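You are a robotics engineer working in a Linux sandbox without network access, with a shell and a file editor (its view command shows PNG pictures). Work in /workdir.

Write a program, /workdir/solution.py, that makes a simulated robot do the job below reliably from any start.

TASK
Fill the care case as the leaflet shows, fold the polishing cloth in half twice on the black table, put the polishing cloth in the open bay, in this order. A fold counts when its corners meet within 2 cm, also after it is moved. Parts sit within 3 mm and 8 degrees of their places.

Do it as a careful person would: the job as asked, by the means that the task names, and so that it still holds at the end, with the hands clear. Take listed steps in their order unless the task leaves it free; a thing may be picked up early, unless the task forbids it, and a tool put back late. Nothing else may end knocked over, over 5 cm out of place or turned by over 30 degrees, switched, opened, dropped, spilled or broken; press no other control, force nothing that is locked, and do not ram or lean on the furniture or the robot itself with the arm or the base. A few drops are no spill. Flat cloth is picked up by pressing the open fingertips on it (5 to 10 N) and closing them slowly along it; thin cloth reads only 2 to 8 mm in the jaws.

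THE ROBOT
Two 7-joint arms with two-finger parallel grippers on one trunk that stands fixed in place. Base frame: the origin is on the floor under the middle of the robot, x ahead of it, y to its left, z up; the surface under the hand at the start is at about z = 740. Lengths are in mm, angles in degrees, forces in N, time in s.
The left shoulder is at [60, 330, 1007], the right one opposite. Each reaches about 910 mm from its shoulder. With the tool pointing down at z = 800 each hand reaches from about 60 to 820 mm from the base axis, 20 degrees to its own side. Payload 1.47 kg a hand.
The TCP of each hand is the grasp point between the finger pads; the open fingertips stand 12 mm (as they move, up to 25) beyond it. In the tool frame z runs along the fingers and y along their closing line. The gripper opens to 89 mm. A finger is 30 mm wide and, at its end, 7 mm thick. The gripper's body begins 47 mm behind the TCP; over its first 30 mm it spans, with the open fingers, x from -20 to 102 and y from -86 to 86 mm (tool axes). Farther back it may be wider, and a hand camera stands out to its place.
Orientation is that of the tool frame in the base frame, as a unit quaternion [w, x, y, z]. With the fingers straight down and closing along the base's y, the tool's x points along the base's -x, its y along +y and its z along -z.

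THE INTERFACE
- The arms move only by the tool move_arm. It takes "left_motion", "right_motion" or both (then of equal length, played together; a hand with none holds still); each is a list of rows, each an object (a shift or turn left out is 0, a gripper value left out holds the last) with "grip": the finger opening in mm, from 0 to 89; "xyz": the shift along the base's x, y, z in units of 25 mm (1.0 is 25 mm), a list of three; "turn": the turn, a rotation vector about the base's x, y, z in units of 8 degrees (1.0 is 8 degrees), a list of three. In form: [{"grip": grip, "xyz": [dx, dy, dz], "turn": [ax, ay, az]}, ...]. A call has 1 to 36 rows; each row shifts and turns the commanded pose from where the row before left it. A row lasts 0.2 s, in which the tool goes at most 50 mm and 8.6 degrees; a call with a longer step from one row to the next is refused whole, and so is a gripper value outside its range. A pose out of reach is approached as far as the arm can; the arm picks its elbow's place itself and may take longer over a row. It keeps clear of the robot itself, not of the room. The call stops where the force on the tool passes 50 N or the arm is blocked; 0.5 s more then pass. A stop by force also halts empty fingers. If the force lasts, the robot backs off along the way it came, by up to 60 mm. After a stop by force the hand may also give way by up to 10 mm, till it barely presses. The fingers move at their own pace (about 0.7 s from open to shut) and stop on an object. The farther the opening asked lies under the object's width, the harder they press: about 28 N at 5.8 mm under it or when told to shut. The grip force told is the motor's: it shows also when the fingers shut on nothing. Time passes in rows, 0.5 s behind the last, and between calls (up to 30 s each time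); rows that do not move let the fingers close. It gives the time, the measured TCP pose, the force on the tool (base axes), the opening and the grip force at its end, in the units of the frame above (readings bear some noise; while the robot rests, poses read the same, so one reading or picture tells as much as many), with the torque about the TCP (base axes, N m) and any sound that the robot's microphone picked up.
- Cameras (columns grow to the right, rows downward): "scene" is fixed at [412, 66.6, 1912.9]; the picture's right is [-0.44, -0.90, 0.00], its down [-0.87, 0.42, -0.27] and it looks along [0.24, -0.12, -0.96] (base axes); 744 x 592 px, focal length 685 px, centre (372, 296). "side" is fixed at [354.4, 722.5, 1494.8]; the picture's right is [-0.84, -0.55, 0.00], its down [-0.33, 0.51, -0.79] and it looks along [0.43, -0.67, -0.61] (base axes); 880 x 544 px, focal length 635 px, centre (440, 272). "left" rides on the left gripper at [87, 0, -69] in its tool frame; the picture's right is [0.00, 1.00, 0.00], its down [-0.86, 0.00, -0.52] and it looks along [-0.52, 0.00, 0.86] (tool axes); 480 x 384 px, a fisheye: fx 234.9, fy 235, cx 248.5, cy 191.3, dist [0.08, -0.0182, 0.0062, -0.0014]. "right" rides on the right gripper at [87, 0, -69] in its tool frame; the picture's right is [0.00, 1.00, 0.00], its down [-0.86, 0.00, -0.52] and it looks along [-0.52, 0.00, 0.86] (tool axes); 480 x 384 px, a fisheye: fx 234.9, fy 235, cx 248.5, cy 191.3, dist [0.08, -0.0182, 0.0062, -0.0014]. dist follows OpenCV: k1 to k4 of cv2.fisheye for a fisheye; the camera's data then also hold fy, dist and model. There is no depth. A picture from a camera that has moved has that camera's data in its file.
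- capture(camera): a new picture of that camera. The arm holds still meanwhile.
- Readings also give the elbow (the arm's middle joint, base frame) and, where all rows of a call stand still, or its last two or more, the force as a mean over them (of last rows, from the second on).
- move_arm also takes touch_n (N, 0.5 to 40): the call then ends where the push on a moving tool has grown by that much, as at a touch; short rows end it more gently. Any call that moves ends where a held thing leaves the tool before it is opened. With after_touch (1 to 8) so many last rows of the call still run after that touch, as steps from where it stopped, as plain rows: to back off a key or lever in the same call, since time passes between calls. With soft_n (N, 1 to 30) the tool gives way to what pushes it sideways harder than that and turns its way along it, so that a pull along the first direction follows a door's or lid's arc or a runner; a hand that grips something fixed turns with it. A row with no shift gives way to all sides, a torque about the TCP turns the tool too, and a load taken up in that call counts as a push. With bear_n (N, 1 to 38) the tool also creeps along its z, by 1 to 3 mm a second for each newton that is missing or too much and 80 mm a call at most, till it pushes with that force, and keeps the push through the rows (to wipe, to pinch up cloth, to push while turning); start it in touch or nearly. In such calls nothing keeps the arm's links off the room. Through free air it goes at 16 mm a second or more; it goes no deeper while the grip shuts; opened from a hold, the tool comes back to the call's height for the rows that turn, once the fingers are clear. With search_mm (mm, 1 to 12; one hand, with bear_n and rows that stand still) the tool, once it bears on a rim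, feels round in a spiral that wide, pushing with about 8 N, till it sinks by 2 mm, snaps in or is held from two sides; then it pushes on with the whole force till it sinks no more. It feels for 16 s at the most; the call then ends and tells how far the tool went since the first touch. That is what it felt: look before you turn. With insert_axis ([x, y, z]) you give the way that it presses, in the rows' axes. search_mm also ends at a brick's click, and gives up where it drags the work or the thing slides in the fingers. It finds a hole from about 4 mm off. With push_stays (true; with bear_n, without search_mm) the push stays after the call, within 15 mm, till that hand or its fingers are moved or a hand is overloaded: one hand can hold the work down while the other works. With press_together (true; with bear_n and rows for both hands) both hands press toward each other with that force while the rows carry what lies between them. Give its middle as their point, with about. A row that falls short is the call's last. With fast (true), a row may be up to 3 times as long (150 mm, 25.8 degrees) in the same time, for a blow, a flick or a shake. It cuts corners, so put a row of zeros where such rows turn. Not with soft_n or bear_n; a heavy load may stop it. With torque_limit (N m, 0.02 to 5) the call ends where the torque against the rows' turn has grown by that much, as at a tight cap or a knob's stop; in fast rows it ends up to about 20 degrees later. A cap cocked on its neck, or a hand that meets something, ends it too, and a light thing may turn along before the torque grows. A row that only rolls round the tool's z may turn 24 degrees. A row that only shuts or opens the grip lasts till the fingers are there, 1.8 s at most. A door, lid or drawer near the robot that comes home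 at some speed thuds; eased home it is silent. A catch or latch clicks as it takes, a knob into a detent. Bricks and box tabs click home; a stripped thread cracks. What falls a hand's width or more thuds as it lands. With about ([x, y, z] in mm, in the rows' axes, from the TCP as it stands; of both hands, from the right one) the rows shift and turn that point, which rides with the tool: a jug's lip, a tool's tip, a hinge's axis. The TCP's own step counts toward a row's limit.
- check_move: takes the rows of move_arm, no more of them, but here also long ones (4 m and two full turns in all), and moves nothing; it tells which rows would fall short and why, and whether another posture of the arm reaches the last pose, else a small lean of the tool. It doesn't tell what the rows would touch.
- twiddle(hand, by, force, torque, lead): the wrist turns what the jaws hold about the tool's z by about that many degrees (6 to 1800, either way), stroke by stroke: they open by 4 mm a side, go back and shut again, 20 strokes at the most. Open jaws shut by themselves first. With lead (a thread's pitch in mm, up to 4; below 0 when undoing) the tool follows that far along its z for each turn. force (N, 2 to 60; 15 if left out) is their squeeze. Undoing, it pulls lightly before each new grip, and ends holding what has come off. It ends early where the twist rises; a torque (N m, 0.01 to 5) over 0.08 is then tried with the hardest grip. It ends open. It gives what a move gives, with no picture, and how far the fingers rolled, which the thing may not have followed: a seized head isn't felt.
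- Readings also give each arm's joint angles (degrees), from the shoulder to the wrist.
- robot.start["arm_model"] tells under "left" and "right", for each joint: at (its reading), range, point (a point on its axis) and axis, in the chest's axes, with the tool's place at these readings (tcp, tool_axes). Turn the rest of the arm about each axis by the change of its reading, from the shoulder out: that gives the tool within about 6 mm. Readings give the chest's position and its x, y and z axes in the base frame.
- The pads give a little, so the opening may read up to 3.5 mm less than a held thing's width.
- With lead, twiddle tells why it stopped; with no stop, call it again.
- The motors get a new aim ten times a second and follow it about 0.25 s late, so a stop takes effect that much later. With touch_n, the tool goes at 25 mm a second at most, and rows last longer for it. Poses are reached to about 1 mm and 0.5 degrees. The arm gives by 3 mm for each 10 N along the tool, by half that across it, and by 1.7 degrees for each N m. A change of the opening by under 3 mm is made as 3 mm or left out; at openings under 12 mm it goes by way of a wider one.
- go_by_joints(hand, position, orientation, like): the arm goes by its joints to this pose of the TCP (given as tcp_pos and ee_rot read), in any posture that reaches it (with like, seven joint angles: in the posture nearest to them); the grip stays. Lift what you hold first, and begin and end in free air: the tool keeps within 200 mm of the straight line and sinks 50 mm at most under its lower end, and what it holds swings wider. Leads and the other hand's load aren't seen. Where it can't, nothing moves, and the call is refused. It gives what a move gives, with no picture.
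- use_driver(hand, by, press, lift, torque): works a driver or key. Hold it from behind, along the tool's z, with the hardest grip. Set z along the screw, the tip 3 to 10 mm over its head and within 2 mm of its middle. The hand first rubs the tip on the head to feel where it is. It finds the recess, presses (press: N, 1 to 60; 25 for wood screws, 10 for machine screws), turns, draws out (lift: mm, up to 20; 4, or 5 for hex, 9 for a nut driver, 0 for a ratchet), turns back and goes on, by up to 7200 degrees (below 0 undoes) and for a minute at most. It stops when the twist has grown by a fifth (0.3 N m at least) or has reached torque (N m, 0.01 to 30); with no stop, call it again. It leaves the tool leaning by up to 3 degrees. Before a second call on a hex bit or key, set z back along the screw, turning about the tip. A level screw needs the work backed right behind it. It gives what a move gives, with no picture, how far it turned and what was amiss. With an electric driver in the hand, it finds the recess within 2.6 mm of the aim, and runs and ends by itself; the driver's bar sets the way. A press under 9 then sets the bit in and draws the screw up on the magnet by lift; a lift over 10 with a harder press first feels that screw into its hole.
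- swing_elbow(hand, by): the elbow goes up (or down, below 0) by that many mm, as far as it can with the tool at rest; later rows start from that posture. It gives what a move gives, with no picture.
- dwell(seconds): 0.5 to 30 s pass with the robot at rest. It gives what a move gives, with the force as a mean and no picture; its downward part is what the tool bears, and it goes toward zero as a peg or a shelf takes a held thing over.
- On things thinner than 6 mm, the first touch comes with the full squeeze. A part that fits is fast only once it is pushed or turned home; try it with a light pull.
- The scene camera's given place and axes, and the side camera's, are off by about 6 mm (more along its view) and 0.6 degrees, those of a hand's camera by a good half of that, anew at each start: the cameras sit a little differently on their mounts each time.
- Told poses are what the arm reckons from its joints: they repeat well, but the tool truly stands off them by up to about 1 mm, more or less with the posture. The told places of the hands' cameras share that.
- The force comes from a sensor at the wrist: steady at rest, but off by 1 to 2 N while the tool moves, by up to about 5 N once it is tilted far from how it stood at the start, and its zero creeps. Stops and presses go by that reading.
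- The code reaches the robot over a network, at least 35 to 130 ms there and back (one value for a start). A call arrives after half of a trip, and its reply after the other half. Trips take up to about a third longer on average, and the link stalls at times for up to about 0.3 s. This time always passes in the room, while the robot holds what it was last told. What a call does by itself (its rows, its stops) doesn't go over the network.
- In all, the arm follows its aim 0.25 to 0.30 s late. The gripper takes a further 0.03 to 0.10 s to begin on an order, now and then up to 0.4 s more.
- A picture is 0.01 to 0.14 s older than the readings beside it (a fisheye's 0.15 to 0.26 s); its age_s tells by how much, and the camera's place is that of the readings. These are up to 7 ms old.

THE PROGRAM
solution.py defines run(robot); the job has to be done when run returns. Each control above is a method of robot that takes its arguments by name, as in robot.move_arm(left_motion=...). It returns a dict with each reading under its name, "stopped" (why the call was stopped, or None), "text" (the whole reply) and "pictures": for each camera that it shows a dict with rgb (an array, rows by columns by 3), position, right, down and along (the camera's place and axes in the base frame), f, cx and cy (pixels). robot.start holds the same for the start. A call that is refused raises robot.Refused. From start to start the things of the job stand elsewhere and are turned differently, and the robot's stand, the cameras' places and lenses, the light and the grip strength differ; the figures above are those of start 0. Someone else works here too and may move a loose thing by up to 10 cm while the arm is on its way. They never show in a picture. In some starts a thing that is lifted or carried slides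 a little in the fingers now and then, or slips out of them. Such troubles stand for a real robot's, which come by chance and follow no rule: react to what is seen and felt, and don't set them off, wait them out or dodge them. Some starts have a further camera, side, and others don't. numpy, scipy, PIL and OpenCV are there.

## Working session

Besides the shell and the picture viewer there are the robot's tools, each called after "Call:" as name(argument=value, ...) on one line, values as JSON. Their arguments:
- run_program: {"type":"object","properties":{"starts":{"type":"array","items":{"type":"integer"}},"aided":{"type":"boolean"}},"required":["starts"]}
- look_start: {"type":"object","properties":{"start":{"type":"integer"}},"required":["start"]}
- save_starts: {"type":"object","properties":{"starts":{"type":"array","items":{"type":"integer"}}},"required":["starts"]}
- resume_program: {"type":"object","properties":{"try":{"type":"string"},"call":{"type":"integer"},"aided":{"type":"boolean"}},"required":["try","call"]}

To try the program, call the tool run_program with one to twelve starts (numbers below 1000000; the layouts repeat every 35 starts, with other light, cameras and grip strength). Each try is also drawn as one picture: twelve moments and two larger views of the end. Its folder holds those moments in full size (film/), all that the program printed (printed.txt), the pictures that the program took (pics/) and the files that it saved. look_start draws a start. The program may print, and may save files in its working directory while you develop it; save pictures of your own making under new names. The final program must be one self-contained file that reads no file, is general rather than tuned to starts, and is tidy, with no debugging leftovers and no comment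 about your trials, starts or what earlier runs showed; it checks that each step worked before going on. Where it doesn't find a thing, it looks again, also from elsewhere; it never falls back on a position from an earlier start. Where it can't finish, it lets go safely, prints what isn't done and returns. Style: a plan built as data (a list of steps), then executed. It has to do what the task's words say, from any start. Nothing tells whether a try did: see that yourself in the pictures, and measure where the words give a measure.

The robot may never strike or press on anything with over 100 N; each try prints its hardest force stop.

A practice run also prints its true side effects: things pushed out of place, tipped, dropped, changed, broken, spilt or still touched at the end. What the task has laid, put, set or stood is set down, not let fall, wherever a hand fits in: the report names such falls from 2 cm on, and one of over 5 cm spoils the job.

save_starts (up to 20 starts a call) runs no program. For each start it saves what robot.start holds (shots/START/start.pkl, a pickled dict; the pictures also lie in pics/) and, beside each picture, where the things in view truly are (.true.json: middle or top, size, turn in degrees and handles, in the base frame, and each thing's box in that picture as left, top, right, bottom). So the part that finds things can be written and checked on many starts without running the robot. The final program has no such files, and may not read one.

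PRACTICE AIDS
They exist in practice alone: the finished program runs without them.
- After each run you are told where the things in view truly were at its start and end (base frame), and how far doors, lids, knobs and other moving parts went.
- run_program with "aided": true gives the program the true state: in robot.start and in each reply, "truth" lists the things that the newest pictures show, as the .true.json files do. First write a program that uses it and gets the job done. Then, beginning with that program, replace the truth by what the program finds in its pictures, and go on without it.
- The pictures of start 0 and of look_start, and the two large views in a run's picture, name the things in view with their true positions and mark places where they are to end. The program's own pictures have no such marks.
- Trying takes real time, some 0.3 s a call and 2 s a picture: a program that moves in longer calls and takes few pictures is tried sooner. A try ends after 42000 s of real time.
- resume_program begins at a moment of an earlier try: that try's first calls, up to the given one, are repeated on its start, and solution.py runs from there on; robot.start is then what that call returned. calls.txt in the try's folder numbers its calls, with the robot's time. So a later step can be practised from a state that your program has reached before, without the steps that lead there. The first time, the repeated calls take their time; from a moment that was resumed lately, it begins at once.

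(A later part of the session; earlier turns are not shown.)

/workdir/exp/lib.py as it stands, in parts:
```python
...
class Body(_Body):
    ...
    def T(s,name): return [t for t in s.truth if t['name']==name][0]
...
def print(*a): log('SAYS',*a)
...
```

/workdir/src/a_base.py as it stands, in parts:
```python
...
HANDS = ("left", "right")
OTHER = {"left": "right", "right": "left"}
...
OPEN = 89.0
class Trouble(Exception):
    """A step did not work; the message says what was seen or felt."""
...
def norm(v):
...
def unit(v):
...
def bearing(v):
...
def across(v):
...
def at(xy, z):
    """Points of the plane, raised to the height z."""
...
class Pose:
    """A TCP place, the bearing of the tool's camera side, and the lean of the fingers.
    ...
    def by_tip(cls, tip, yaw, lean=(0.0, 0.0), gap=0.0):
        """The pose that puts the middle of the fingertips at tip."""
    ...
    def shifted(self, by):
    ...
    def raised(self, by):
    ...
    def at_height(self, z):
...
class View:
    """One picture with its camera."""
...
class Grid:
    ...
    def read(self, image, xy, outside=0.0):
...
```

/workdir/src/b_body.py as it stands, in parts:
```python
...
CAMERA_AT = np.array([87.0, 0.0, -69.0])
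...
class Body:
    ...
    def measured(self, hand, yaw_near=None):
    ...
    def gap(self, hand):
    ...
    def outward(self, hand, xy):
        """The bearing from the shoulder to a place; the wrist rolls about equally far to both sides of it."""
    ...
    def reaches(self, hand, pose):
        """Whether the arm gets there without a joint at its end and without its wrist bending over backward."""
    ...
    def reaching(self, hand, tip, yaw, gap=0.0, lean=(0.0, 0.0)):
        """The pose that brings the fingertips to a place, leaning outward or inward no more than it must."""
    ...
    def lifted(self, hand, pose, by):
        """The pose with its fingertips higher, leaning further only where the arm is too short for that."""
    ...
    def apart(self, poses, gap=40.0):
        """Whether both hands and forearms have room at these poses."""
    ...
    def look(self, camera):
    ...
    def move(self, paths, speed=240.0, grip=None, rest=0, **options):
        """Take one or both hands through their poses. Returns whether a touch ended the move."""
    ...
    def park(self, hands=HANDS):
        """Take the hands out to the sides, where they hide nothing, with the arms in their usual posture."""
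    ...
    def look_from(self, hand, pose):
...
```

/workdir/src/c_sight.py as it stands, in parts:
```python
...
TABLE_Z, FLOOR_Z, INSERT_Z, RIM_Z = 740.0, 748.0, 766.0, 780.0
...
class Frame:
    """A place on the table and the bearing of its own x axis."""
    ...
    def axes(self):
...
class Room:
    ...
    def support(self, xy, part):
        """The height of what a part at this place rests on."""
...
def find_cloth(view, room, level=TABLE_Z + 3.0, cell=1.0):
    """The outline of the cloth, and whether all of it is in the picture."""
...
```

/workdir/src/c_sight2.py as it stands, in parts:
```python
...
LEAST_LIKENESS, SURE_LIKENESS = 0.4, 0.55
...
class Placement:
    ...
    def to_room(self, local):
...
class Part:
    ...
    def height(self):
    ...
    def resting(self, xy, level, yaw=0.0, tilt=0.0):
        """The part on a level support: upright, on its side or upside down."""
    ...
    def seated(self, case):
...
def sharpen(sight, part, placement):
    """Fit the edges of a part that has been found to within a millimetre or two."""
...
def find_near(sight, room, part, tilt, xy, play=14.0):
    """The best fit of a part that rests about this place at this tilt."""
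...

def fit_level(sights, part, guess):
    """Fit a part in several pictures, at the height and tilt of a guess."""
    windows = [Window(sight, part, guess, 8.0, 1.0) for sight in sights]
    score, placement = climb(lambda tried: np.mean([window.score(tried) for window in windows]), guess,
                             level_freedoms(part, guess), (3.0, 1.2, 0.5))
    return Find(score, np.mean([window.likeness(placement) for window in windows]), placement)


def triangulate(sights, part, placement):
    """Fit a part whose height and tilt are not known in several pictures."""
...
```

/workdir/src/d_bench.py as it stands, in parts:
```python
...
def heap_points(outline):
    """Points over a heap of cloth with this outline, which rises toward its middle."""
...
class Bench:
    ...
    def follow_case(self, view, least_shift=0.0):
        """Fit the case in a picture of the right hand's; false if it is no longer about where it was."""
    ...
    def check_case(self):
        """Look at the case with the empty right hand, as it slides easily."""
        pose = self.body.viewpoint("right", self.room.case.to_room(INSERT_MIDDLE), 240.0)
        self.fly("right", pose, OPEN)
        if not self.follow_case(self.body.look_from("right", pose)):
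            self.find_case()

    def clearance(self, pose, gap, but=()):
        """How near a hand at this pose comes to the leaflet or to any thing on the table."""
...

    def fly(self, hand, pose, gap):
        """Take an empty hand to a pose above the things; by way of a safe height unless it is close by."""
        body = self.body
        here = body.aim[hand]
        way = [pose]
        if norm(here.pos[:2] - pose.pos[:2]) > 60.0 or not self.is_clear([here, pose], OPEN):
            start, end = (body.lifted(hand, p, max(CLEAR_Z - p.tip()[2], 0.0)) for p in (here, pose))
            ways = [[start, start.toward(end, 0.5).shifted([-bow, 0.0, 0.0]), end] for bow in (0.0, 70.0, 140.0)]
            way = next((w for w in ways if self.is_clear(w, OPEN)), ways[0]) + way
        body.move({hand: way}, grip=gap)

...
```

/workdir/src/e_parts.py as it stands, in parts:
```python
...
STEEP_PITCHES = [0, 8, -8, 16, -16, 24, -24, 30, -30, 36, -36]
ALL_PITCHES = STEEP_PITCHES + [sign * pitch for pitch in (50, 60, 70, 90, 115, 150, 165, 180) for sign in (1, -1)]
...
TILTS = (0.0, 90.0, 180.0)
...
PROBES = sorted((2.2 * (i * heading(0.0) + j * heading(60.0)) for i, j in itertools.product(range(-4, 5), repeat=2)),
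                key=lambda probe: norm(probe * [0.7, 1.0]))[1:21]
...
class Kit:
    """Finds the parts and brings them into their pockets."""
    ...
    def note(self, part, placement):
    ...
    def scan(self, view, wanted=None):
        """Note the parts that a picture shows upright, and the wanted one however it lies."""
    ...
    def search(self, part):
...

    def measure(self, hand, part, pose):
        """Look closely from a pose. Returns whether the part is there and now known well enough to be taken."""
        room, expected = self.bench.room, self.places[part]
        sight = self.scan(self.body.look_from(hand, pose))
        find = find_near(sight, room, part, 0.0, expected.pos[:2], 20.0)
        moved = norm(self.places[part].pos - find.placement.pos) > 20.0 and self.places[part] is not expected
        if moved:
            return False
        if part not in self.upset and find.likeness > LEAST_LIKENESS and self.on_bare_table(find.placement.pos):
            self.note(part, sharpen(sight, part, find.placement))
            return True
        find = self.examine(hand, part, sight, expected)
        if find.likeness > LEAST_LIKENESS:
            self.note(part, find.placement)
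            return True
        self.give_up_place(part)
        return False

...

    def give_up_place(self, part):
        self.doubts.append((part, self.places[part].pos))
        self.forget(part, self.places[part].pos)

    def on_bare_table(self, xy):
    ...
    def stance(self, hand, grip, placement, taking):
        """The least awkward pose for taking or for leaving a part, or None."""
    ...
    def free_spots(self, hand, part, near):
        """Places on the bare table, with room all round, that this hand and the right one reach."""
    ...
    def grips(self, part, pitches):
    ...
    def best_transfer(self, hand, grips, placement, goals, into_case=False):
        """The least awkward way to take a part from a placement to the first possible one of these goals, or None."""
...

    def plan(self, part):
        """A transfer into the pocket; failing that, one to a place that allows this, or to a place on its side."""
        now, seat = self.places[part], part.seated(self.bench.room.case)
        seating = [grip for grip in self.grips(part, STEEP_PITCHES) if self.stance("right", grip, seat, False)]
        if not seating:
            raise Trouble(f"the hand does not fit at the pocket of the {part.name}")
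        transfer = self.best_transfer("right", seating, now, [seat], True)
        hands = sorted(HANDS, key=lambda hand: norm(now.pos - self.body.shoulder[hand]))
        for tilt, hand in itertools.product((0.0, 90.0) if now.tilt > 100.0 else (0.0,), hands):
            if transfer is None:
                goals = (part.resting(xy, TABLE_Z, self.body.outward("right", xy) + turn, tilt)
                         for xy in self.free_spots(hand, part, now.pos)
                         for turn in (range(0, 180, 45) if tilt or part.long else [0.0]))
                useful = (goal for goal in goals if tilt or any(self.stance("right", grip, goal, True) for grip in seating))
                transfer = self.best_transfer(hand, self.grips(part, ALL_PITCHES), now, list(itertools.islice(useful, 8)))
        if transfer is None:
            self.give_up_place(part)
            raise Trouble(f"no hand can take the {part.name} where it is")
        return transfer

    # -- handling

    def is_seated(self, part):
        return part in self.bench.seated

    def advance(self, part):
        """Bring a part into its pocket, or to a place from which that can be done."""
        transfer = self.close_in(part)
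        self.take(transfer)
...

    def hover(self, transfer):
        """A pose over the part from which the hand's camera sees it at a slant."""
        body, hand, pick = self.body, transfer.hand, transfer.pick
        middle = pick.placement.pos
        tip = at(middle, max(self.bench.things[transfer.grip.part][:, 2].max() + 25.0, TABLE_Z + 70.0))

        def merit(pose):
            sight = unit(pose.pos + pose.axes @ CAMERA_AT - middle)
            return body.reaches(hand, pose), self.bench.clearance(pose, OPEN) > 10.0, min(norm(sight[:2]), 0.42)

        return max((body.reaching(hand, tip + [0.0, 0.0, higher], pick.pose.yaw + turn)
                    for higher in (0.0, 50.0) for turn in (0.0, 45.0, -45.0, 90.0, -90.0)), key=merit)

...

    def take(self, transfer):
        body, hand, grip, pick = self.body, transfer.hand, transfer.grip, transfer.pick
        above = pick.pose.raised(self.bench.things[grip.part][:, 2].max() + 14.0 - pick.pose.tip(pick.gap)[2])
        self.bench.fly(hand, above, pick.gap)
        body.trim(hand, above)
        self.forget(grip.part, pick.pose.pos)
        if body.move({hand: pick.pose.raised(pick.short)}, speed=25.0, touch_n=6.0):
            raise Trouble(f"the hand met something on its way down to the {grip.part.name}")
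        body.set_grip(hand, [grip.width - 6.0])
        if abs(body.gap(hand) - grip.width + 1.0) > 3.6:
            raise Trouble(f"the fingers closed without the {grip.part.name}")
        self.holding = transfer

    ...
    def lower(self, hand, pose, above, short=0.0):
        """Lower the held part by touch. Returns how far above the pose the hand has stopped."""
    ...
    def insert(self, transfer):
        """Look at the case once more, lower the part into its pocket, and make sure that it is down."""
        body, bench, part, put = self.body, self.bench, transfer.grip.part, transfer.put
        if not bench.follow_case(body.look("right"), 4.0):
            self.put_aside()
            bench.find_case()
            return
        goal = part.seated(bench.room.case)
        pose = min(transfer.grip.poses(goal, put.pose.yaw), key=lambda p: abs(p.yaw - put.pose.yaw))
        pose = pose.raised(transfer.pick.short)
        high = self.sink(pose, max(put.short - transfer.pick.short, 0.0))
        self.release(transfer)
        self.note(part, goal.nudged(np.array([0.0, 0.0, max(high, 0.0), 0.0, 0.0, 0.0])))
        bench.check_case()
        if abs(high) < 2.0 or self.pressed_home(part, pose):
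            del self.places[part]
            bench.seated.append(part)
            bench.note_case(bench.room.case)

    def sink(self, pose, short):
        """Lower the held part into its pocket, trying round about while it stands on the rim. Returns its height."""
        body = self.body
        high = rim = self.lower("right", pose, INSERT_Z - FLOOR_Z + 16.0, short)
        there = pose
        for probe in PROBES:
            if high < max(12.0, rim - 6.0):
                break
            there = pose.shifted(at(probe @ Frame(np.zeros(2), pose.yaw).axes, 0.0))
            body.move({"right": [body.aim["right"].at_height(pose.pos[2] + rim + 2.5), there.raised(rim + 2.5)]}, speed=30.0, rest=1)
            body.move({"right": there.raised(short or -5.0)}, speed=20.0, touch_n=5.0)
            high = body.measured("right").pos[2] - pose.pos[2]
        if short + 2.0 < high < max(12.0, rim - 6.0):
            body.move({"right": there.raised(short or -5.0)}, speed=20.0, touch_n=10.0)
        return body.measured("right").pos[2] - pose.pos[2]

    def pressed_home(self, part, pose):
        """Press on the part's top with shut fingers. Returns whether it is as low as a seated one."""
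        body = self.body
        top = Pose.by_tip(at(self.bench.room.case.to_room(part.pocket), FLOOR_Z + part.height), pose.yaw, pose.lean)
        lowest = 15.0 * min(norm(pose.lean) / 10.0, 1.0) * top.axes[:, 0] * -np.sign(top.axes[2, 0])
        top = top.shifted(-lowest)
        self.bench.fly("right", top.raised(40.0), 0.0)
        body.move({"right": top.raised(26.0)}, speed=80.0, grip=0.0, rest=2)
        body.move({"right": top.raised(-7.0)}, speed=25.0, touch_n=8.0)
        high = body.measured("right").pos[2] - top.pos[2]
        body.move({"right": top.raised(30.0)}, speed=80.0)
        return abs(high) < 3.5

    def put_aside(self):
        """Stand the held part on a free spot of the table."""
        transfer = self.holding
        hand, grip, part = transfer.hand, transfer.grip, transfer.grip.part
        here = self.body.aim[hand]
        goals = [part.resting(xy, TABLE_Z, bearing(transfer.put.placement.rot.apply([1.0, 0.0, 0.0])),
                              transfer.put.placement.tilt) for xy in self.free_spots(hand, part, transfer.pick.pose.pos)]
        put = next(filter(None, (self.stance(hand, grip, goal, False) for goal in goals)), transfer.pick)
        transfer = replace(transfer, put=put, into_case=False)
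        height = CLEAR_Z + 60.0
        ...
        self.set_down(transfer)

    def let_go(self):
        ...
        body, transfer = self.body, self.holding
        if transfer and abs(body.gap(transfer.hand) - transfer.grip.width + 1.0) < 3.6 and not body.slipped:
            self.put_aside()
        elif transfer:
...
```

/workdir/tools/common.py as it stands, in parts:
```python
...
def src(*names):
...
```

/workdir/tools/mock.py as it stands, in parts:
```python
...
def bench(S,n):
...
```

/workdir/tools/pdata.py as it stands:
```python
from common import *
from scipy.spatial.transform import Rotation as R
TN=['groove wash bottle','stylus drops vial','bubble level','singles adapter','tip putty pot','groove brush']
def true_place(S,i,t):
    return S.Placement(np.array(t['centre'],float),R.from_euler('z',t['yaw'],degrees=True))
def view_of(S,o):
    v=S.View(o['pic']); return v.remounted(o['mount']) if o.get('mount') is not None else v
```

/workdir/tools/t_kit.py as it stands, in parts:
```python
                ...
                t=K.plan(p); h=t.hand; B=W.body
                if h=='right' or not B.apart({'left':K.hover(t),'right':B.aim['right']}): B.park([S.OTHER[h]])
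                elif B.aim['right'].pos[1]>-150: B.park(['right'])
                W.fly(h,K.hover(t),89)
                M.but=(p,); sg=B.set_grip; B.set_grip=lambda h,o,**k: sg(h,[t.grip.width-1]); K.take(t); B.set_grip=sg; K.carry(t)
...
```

View /workdir/view/a.png

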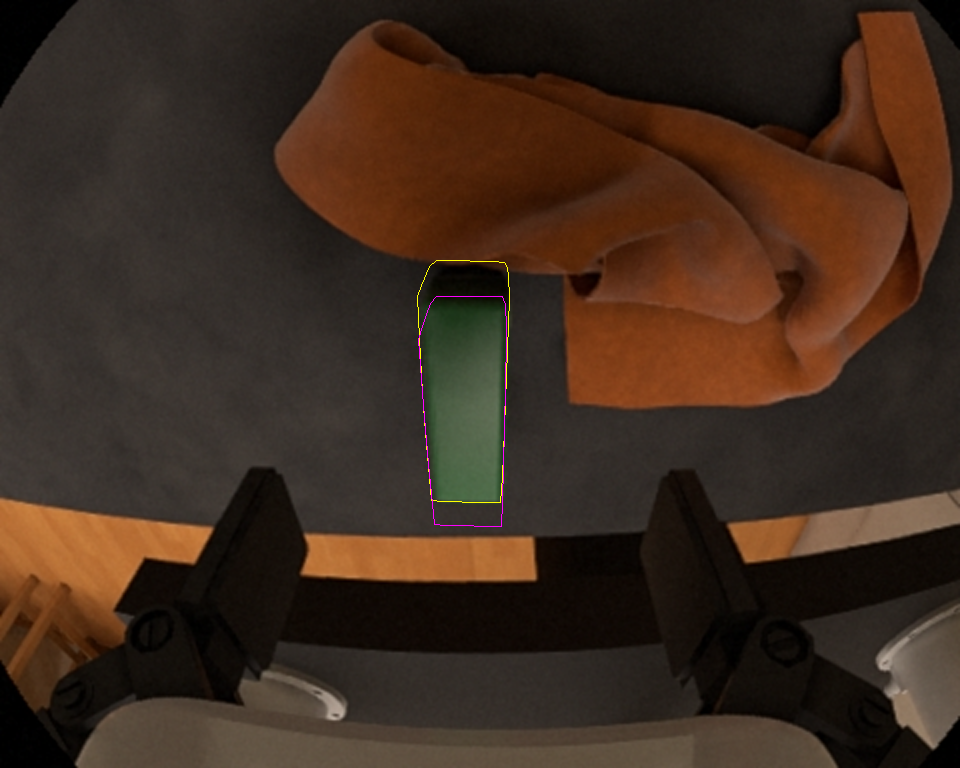

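```bash
cd /workdir; python3 - <<'EOF'
s=open('src/e_parts.py').read()
a=s.index('    def measure('); b=s.index('    def give_up_place')
s=s[:a]+'''    def measure(self, hand, part, hovers):
        """Look closely from two poses. Returns whether the part is there and now known well enough to be taken."""
        room, sights = self.bench.room, []
        for pose in hovers:
            expected = self.places[part]
            self.bench.fly(hand, pose, OPEN, rest=1)
            sights.append(self.scan(self.body.look(hand)))
            if norm(self.places[part].pos - expected.pos) > 25.0:
                return False
        xy = self.places[part].pos[:2]
        upright = [find_near(sight, room, part, 0.0, xy, 20.0) for sight in sights]
        if (part not in self.upset and self.on_bare_table(xy) and min(find.likeness for find in upright) > LEAST_LIKENESS
                and norm(upright[0].placement.pos - upright[1].placement.pos) < 16.0):
            self.note(part, cross_bearings(sights, part, [find.placement for find in upright]))
            return True
        find = self.examine(part, sights, xy)
        if find.likeness < LEAST_LIKENESS:
            self.give_up_place(part)
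        if find.likeness > LEAST_LIKENESS * (1.0 if self.on_bare_table(xy) else 0.4):
            self.note(part, find.placement)
        return part in self.places

    def examine(self, part, sights, xy):
        """How a part lies that may have fallen over or onto something."""
        guesses = [find_near(sight, self.bench.room, part, tilt, xy, 30.0).placement for sight in sights for tilt in TILTS]
        best = max((fit_level(sights, part, guess) for guess in guesses),
                   key=lambda find: find.score * (1.05 if find.placement.tilt < 1.0 else 1.0))
        if self.on_bare_table(best.placement.pos):
            return best
        free = max((triangulate(sights, part, guess) for guess in guesses[:len(TILTS)]), key=lambda find: find.score)
        return free if free.score > 1.08 * best.score else best

'''+s[b:]
a=s.index('    def hover('); b=s.index('    def take(')
s=s[:a]+'''    def hovers(self, transfer):
        """Two poses over the part from which the hand's camera sees it at a slant and from different sides."""
        body, hand, pick = self.body, transfer.hand, transfer.pick
        middle = pick.placement.pos
        tip = at(middle, max(self.bench.things[transfer.grip.part][:, 2].max() + 25.0, TABLE_Z + 70.0))
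        poses = [body.reaching(hand, tip + [0.0, 0.0, higher], pick.pose.yaw + turn)
                 for higher in (0.0, 50.0) for turn in (0.0, 40.0, -40.0, 80.0, -80.0, 120.0, -120.0)]
        poses = [p for p in poses if body.reaches(hand, p) and self.bench.clearance(p, OPEN) > 10.0]
        poses = poses or [body.lifted(hand, pick.pose, tip[2] - pick.pose.tip()[2])]

        def merit(pair):
            first, last = (unit(pose.pos + pose.axes @ CAMERA_AT - middle)[:2] for pose in pair)
            turning = abs(body.aim[hand].yaw - pair[0].yaw) + abs(pair[0].yaw - pair[1].yaw) + abs(pair[1].yaw - pick.pose.yaw)
            return min(norm(first), norm(last), 0.42) * min(abs(across(unit(first)) @ unit(last)), 0.9) - turning / 4000.0

        return max(itertools.product(poses, repeat=2), key=merit)

    def close_in(self, part):
        """Bring a hand over the part and measure it from there."""
        body = self.body
        for _ in range(6):
            if part not in self.places:
                self.search(part)
            first = self.plan(part)
            hand, hovers = first.hand, self.hovers(first)
            if hand == "right" or body.aim["right"].pos[1] > -150.0 or not all(
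                    body.apart({"left": hover, "right": body.aim["right"]}) for hover in hovers):
                body.park([OTHER[hand]])
            if self.measure(hand, part, hovers):
                transfer = self.plan(part)
                if transfer.hand == hand:
                    return transfer
        raise Trouble(f"the {part.name} is not where it was seen")

    def has_hold(self, transfer):
        return -4.6 < self.body.gap(transfer.hand) - transfer.grip.width < 6.0

'''+s[b:]
s=s.replace('''        if abs(body.gap(hand) - grip.width + 1.0) > 3.6:
''','''        if not self.has_hold(transfer):
''')
s=s.replace('''        if transfer and abs(body.gap(transfer.hand) - transfer.grip.width + 1.0) < 3.6 and not body.slipped:''','''        if transfer and self.has_hold(transfer) and not body.slipped:''')
s=s.replace('''        transfer = self.best_transfer("right", seating, now, [seat], True)
''','''        transfer = self.best_transfer("right", seating, now, [seat], True) if now.tilt < 20.0 else None
''')
s=s.replace('''        high = self.sink(pose, max(put.short - transfer.pick.short, 0.0))
''','''        high = self.sink(pose, max(put.short - transfer.pick.short, 0.0))
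        if high > 12.0:
            raise Trouble(f"the {part.name} does not go into its pocket")
''')
a=s.index('    def sink('); b=s.index('    def put_aside(')
s=s[:a]+'''    def sink(self, pose, short):
        """Lower the held part into its pocket, trying round about while it stands on the rim. Returns its height."""
        body = self.body
        rim = self.lower("right", pose, INSERT_Z - FLOOR_Z + 16.0, short)
        there, high = pose, rim
        for probe in PROBES:
            if high < max(12.0, rim - 7.0):
                break
            there = pose.shifted(at(probe @ Frame(np.zeros(2), pose.yaw).axes, 0.0))
            body.move({"right": [body.aim["right"].at_height(pose.pos[2] + rim + 2.5), there.raised(rim + 2.5)]},
                      speed=30.0, rest=1)
            body.move({"right": there.raised(short or -5.0)}, speed=20.0, touch_n=5.0)
            high = body.measured("right").pos[2] - pose.pos[2]
        if short + 2.0 < high < max(12.0, rim - 7.0):
            body.move({"right": there.raised(short or -5.0)}, speed=20.0, touch_n=10.0)
        return body.measured("right").pos[2] - pose.pos[2]

    def pressed_home(self, part, pose):
        """Press on the part's top with shut fingers, a long one at both ends. Returns whether it is down."""
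        body, heights = self.body, []
        for along in (-0.65 * part.long, 0.65 * part.long)[:1 + bool(part.long)]:
            spot = at(self.bench.room.case.to_room(np.add(part.pocket, [along, 0.0])), FLOOR_Z + part.height)
            top = Pose.by_tip(spot, pose.yaw, pose.lean)
            top = top.shifted(15.0 * min(norm(pose.lean) / 10.0, 1.0) * np.sign(top.axes[2, 0]) * top.axes[:, 0])
            self.bench.fly("right", top.raised(26.0), 0.0, rest=2)
            body.move({"right": top.raised(-7.0)}, speed=25.0, touch_n=8.0)
            heights.append(body.measured("right").pos[2] - top.pos[2])
            body.move({"right": top.raised(30.0)}, speed=80.0)
        return np.abs(heights).max() < 3.5

'''+s[b:]
open('src/e_parts.py','w').write(s)

s=open('src/c_sight2.py').read()
s=s.replace('''def fit_level(''','''def cross_bearings(sights, part, placements):
    """Where a part stands that has been fitted in several pictures; each tells its bearing better than its distance."""
    fits = [sharpen(sight, part, placement) for sight, placement in zip(sights, placements)]
    sideways = [across(unit((fit.pos - sight.view.pos)[:2])) for sight, fit in zip(sights, fits)]
    weights = [np.outer(way, way) + 0.04 * np.eye(2) for way in sideways]
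    xy = np.linalg.solve(sum(weights), sum(weight @ fit.pos[:2] for weight, fit in zip(weights, fits)))
    return replace(fits[-1], pos=at(xy, fits[-1].pos[2]))


def fit_level(''')
open('src/c_sight2.py','w').write(s)
s=open('src/d_bench.py').read()
s=s.replace("def fly(self, hand, pose, gap):","def fly(self, hand, pose, gap, rest=0):").replace("body.move({hand: way}, grip=gap)","body.move({hand: way}, grip=gap, rest=rest)")
s=s.replace('''        self.fly("right", pose, OPEN)
        if not self.follow_case(self.body.look_from("right", pose)):''','''        self.fly("right", pose, OPEN, rest=1)
        if not self.follow_case(self.body.look("right")):''')
open('src/d_bench.py','w').write(s)
s=open('tools/t_kit.py').read()
s=s.replace("""                if h=='right' or not B.apart({'left':K.hover(t),'right':B.aim['right']}): B.park([S.OTHER[h]])
                elif B.aim['right'].pos[1]>-150: B.park(['right'])
                W.fly(h,K.hover(t),89)""","""                hv=K.hovers(t); B.park([S.OTHER[h]])
                for q in hv: W.fly(h,q,89)
                if os.environ.get('H'): print('  ',[(round(q.yaw-t.pick.pose.yaw),round(S.norm(q.lean)),round(S.bearing(q.pos+q.axes@S.CAMERA_AT-t.pick.placement.pos)),round(S.norm(S.unit(q.pos+q.axes@S.CAMERA_AT-t.pick.placement.pos)[:2]),2)) for q in hv])""")
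open('tools/t_kit.py','w').write(s)
EOF
H=1 python3 tools/t_kit.py 15 3
cat > tools/t_fall.py <<'EOF'
from mock import *
from pdata import *
import time
S=src(); rng=np.random.default_rng(1)
for n in map(int,sys.argv[1:]):
    M,W=bench(S,n); K=S.Kit(W); T=M.T
    view=S.View(M.start['pictures']['scene']); o,_=S.find_cloth(view,W.room,752,3.0); K.heap=S.heap_points(o)
    for i,p in enumerate(S.PARTS):
        if TN[i] in T: K.note(p,true_place(S,i,T[TN[i]]))
    for i,p in enumerate(S.PARTS):
        if p not in K.places: continue
        keep=K.places[p]; out=[]
        for kind,xy in (('table',keep.pos[:2]),('cloth',K.heap[:,:2].mean(0)),('bay',W.room.case.to_room([0.,-61]))):
            for tilt in (90,90,180):
                if tilt==180 and i<2: continue
                t0=time.time(); K.note(p,p.resting(xy,W.room.support(xy,p)+3*(kind=='cloth'),rng.uniform(0,360),tilt))
                try: t=K.plan(p); out.append(f"{kind[0]}{tilt}:{t.hand[0]}{t.grip.pitch}>{t.put.placement.tilt:.0f}")
                except S.Trouble: out.append(f'{kind[0]}{tilt}:NONE')
                out[-1]+=f'({time.time()-t0:.0f})'
        K.note(p,keep); print(n,p.name,*out,flush=True)
EOF
(timeout 500 python3 tools/t_fall.py 9 > /tmp/f1.txt &) ; timeout 500 python3 tools/t_fall.py 5; sleep 5; cat /tmp/f1.txt
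```

```text
   [(-80, 0, -77, 0.46), (0, 0, 3, 0.46)]
   [(-80, 0, -50, 0.46), (0, 0, 30, 0.46)]
   [(-80, 3, -34, 0.5), (0, 3, 49, 0.47)]
   [(-40, 0, 10, 0.51), (40, 0, 90, 0.51)]
   [(-80, 0, -33, 0.51), (0, 0, 47, 0.51)]
   [(-80, 32, -79, 0.57), (120, 32, 173, 0.72)]
   [(-120, 19, -86, 0.66), (-40, 19, -15, 0.4)]
   [(-40, 0, 3, 0.52), (40, 0, 83, 0.52)]
   [(40, 0, -3, 0.52), (-40, 0, -83, 0.52)]
15 445 l0/g24/s0/y-33> r-30/g24/s0/y-27 r-16/g24/s9/y-31 l0/g24/s0/y-63> r-30/g24/s9/y-29 r-36/g24/s0/y-45 r-24/g24/s9/y-58 l0/g24/s0/y4> r-16E/g9/s0/y46 {} t234 cpu11
   [(-80, 0, -51, 0.46), (0, 0, 29, 0.46)]
   [(-80, 0, -20, 0.46), (0, 0, 60, 0.46)]
   [(0, 16, 64, 0.32), (0, 16, 64, 0.32)]
   [(120, 22, -169, 0.66), (40, 22, 122, 0.37)]
   [(0, 1, 93, 0.41), (40, 1, 133, 0.41)]
   [(0, 8, 61, 0.43), (0, 8, 61, 0.43)]
   [(40, 0, 64, 0.52), (-40, 0, -16, 0.52)]
   [(0, 8, 61, 0.43), (0, 8, 61, 0.43)]
   [(-40, 0, -9, 0.52), (40, 0, 71, 0.52)]
   [(0, 8, 61, 0.43), (0, 8, 61, 0.43)]
3 295 l0/g24/s0/y-59> r0/g24/s0/y-32 r-16/g24/s9/y39 r-24/g24/s6/y46 l0/g24/s0/y-106> r-8/g24/s0/y-48 l0/g24/s0/y-38> r-8/g24/s9/y-78 l0/g24/s0/y30> r-8/g24/s9/y-63 {'left roll@fly': 175, 'left hits@carry': 0} t239 cpu36
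5 wash bottle t90:l24>0(1) t90:l-60>0(1) c90:l-70>0(1) c90:l-50>0(1) b90:r-60>0(1) b90:r-60>0(1)
5 drops vial t90:NONE(2) t90:l-60>0(2) c90:r-70>0(2) c90:l-50>0(2) b90:NONE(2) b90:r-70>0(2)
5 bubble level t90:l-50>0(2) t90:NONE(2) t180:l-150>90(4) c90:l-50>0(2) c90:l-50>0(2) c180:l-150>90(3) b90:r-60>0(2) b90:r-60>0(2) b180:r-150>90(4)
5 singles adapter t90:NONE(1) t90:l-60>0(1) t180:l115>90(1) c90:l-50>0(1) c90:NONE(1) c180:l-150>90(2) b90:r-60>0(1) b90:r-60>0(1) b180:r-150>90(2)
5 putty pot t90:NONE(2) t90:l-70>0(2) t180:l115>90(3) c90:NONE(2) c90:r-70>0(2) c180:l115>90(3) b90:r36>0(2) b90:r36>0(2) b180:NONE(3)
5 groove brush t90:l-60>0(1) t90:r-60>0(1) t180:l115>90(1) c90:r-50>0(1) c90:l-60>0(0) c180:NONE(1) b90:NONE(1) b90:NONE(1) b180:NONE(1)
9 wash bottle t90:l50>0(1) t90:l-60>0(1) c90:NONE(1) c90:l-50>0(1) b90:NONE(1) b90:r-70>0(1)
9 drops vial t90:NONE(2) t90:l-70>0(3) c90:NONE(2) c90:l-60>0(2) b90:NONE(2) b90:r-60>0(2)
9 bubble level t90:l-60>0(2) t90:NONE(2) t180:l-150>90(4) c90:l30>0(2) c90:NONE(2) c180:l-150>90(3) b90:NONE(2) b90:NONE(2) b180:NONE(3)
9 singles adapter t90:NONE(1) t90:NONE(1) t180:l-150>90(1) c90:l-50>0(1) c90:r30>0(1) c180:l-150>90(2) b90:NONE(1) b90:NONE(1) b180:NONE(2)
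9 putty pot t90:l-70>0(1) t90:NONE(1) t180:l115>90(2) c90:l-70>0(1) c90:NONE(1) c180:l115>90(3) b90:r36>0(1) b90:r-60>0(1) b180:NONE(2)
9 groove brush t90:NONE(0) t90:l36>0(0) t180:NONE(1) c90:l-60>0(0) c90:NONE(0) c180:NONE(1) b90:r-60>0(0) b90:r-60>0(0) b180:NONE(1)
```

```bash
cd /workdir; python3 - <<'EOF'
s=open('src/e_parts.py').read()
a=s.index('    def plan('); b=s.index('    # -- handling')
s=s[:a]+'''    def plan(self, part):
        """A transfer into the pocket; failing that, one to a place from which the part can be seated or righted."""
        now, seat = self.places[part], part.seated(self.bench.room.case)
        seating = [grip for grip in self.grips(part, STEEP_PITCHES) if self.stance("right", grip, seat, False)]
        if not seating:
            raise Trouble(f"the hand does not fit at the pocket of the {part.name}")
        transfer = self.best_transfer("right", seating, now, [seat], True) if now.tilt < 20.0 else None
        next_grips = {0.0: seating, 90.0: self.grips(part, (-60, 60)), 180.0: self.grips(part, (-150, 150))}
        hands = sorted(HANDS, key=lambda hand: norm(now.pos - self.body.shoulder[hand]))
        for tilt, hand in itertools.product(TILTS, hands):
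            if transfer is None and tilt < now.tilt + 45.0:
                goals = (part.resting(xy, TABLE_Z, self.body.outward("right", xy) + turn, tilt)
                         for xy in self.free_spots(hand, part, now.pos)
                         for turn in (range(0, 360, 45) if tilt else range(0, 180, 45) if part.long else [0.0]))
                useful = (goal for goal in goals if any(self.stance("right", grip, goal, True) for grip in next_grips[tilt]))
                transfer = self.best_transfer(hand, self.grips(part, ALL_PITCHES), now, list(itertools.islice(useful, 8)))
        if transfer is None:
            self.give_up_place(part)
            raise Trouble(f"no hand can take the {part.name} where it is")
        return transfer

'''+s[b:]
s=s.replace('''        poses = [body.reaching(hand, tip + [0.0, 0.0, higher], pick.pose.yaw + turn)
                 for higher in (0.0, 50.0) for turn in (0.0, 40.0, -40.0, 80.0, -80.0, 120.0, -120.0)]''','''        poses = [body.reaching(hand, tip + [0.0, 0.0, higher], pick.pose.yaw + turn, lean=lean)
                 for lean in (np.zeros(2), pick.pose.lean) for higher in (0.0, 50.0) for turn in range(-120, 121, 40)]''')
s=s.replace('''            return min(norm(first), norm(last), 0.42) * min(abs(across(unit(first)) @ unit(last)), 0.9) - turning / 4000.0
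''','''            awkward = turning + sum(pose.pos[2] + norm(pose.lean) for pose in pair)
            return min(norm(first), norm(last), 0.42) * min(abs(across(unit(first)) @ unit(last)), 0.9) - awkward / 4000.0
''')
open('src/e_parts.py','w').write(s)
s=open('tools/t_fall.py').read()
s=s.replace('''                try: t=K.plan(p); out.append(f"{kind[0]}{tilt}:{t.hand[0]}{t.grip.pitch}>{t.put.placement.tilt:.0f}")
                except S.Trouble: out.append(f'{kind[0]}{tilt}:NONE')
''','''                out.append(f"{kind[0]}{tilt}:")
                try:
                    for _ in range(5):
                        t=K.plan(p); out[-1]+=f"{t.hand[0]}{t.grip.pitch}>"; K.note(p,t.put.placement)
                        if t.put.placement.tilt<1: break
                    else: out[-1]+='LOOP'
                except S.Trouble: out[-1]+='NONE'
''')
open('tools/t_fall.py','w').write(s)
EOF
(timeout 550 python3 tools/t_fall.py 9 > /tmp/f1.txt &) ; timeout 550 python3 tools/t_fall.py 5;  H=1 timeout 100 python3 tools/t_kit.py 3; cat /tmp/f1.txt
```

```text
5 wash bottle t90:l24>(1) t90:l-60>(1) c90:l-70>(1) c90:l-50>(1) b90:r-60>(1) b90:r-60>(1)
5 drops vial t90:l90>r-70>(5) t90:l-60>(2) c90:r-70>(3) c90:l-50>(3) b90:r90>r-60>(5) b90:r-70>(2)
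5 bubble level t90:l-50>(2) t90:l90>r-60>(5) t180:l115>r-60>(5) c90:l-50>(1) c90:l-50>(1) c180:l115>r-60>(4) b90:r-60>(1) b90:r-60>(1) b180:r-150>r90>r36>(6)
5 singles adapter t90:l-90>r-50>(3) t90:l-60>(1) t180:l115>r-60>(4) c90:l-50>(2) c90:l90>r-60>(3) c180:l115>r-60>(5) b90:r-60>(1) b90:r-60>(1) b180:r-150>r90>r90>r90>r90>LOOP(11)
5 putty pot t90:l90>r-60>(5) t90:l-70>(2) t180:l115>r-60>(6) c90:l90>r-70>(5) c90:r-70>(2) c180:l115>r-70>(7) b90:r36>(2) b90:r36>(2) b180:r180>r115>r-60>(11)
5 groove brush t90:l-60>(1) t90:r-60>(1) t180:l115>l-60>(1) c90:r-50>(0) c90:l-60>(0) c180:l180>l180>l180>l180>l180>LOOP(4) b90:r-90>r90>r90>r90>r90>LOOP(4) b90:r-90>r90>r90>r90>r90>LOOP(5) b180:r180>r115>r90>r90>r90>LOOP(4)
   [(-120, 0, -91, 0.46), (-40, 0, -11, 0.46)]
   [(-80, 0, -20, 0.46), (0, 0, 60, 0.46)]
   [(-40, 16, 8, 0.38), (40, 16, 120, 0.38)]
   [(120, 22, -169, 0.66), (40, 22, 122, 0.37)]
   [(0, 1, 93, 0.41), (40, 1, 133, 0.41)]
   [(-80, 8, -28, 0.51), (0, 8, 61, 0.43)]
   [(40, 0, 64, 0.52), (-40, 0, -16, 0.52)]
   [(-80, 8, -28, 0.51), (0, 8, 61, 0.43)]
   [(-80, 0, -49, 0.52), (0, 0, 31, 0.52)]
   [(-80, 8, -28, 0.51), (0, 8, 61, 0.43)]
3 295 l0/g24/s0/y-59> r0/g24/s0/y-32 r-16/g24/s9/y39 r-24/g24/s6/y46 l0/g24/s0/y-106> r-8/g24/s0/y-48 l0/g24/s0/y-38> r-8/g24/s9/y-78 l0/g24/s0/y30> r-8/g24/s9/y-63 {'left roll@fly': 176, 'left hits@carry': 0} t248 cpu38
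9 wash bottle t90:l50>(1) t90:l-60>(1) c90:l-90>l-70>(2) c90:l-50>(1) b90:r-90>r36>(2) b90:r-70>(1)
9 drops vial t90:l90>l-70>(4) t90:l-70>(2) c90:l90>l-70>(5) c90:l-60>(2) b90:r90>r-60>(4) b90:r-60>(2)
9 bubble level t90:l-60>(2) t90:l90>l-60>(4) t180:l-150>l-60>(4) c90:l30>(1) c90:l-90>l-60>(2) c180:l-150>l-60>(4) b90:r-90>r30>(2) b90:r-90>r30>(4) b180:r-150>r-60>(5)
9 singles adapter t90:l115>l-60>(2) t90:NONE(1) t180:l-150>r-60>(2) c90:l-50>(1) c90:r30>(1) c180:l-150>l-60>(4) b90:r-90>r24>(2) b90:r90>r24>(2) b180:r-150>r90>r24>(5)
9 putty pot t90:l-70>(2) t90:l-115>l-70>(3) t180:l115>l-70>(3) c90:l-70>(1) c90:l90>l-70>(3) c180:l115>l-70>(5) b90:r36>(1) b90:r-60>(2) b180:r180>r115>r-60>(6)
9 groove brush t90:l-90>l-90>l-90>l-90>l-90>LOOP(3) t90:l36>(0) t180:l180>r115>l-90>l-90>l-90>LOOP(3) c90:l-60>(0) c90:l-90>l-90>l-90>l-90>l-90>LOOP(3) c180:l180>r115>l-90>l-90>l-90>LOOP(3) b90:r-60>(0) b90:r-60>(0) b180:r180>r115>r36>(2)
```

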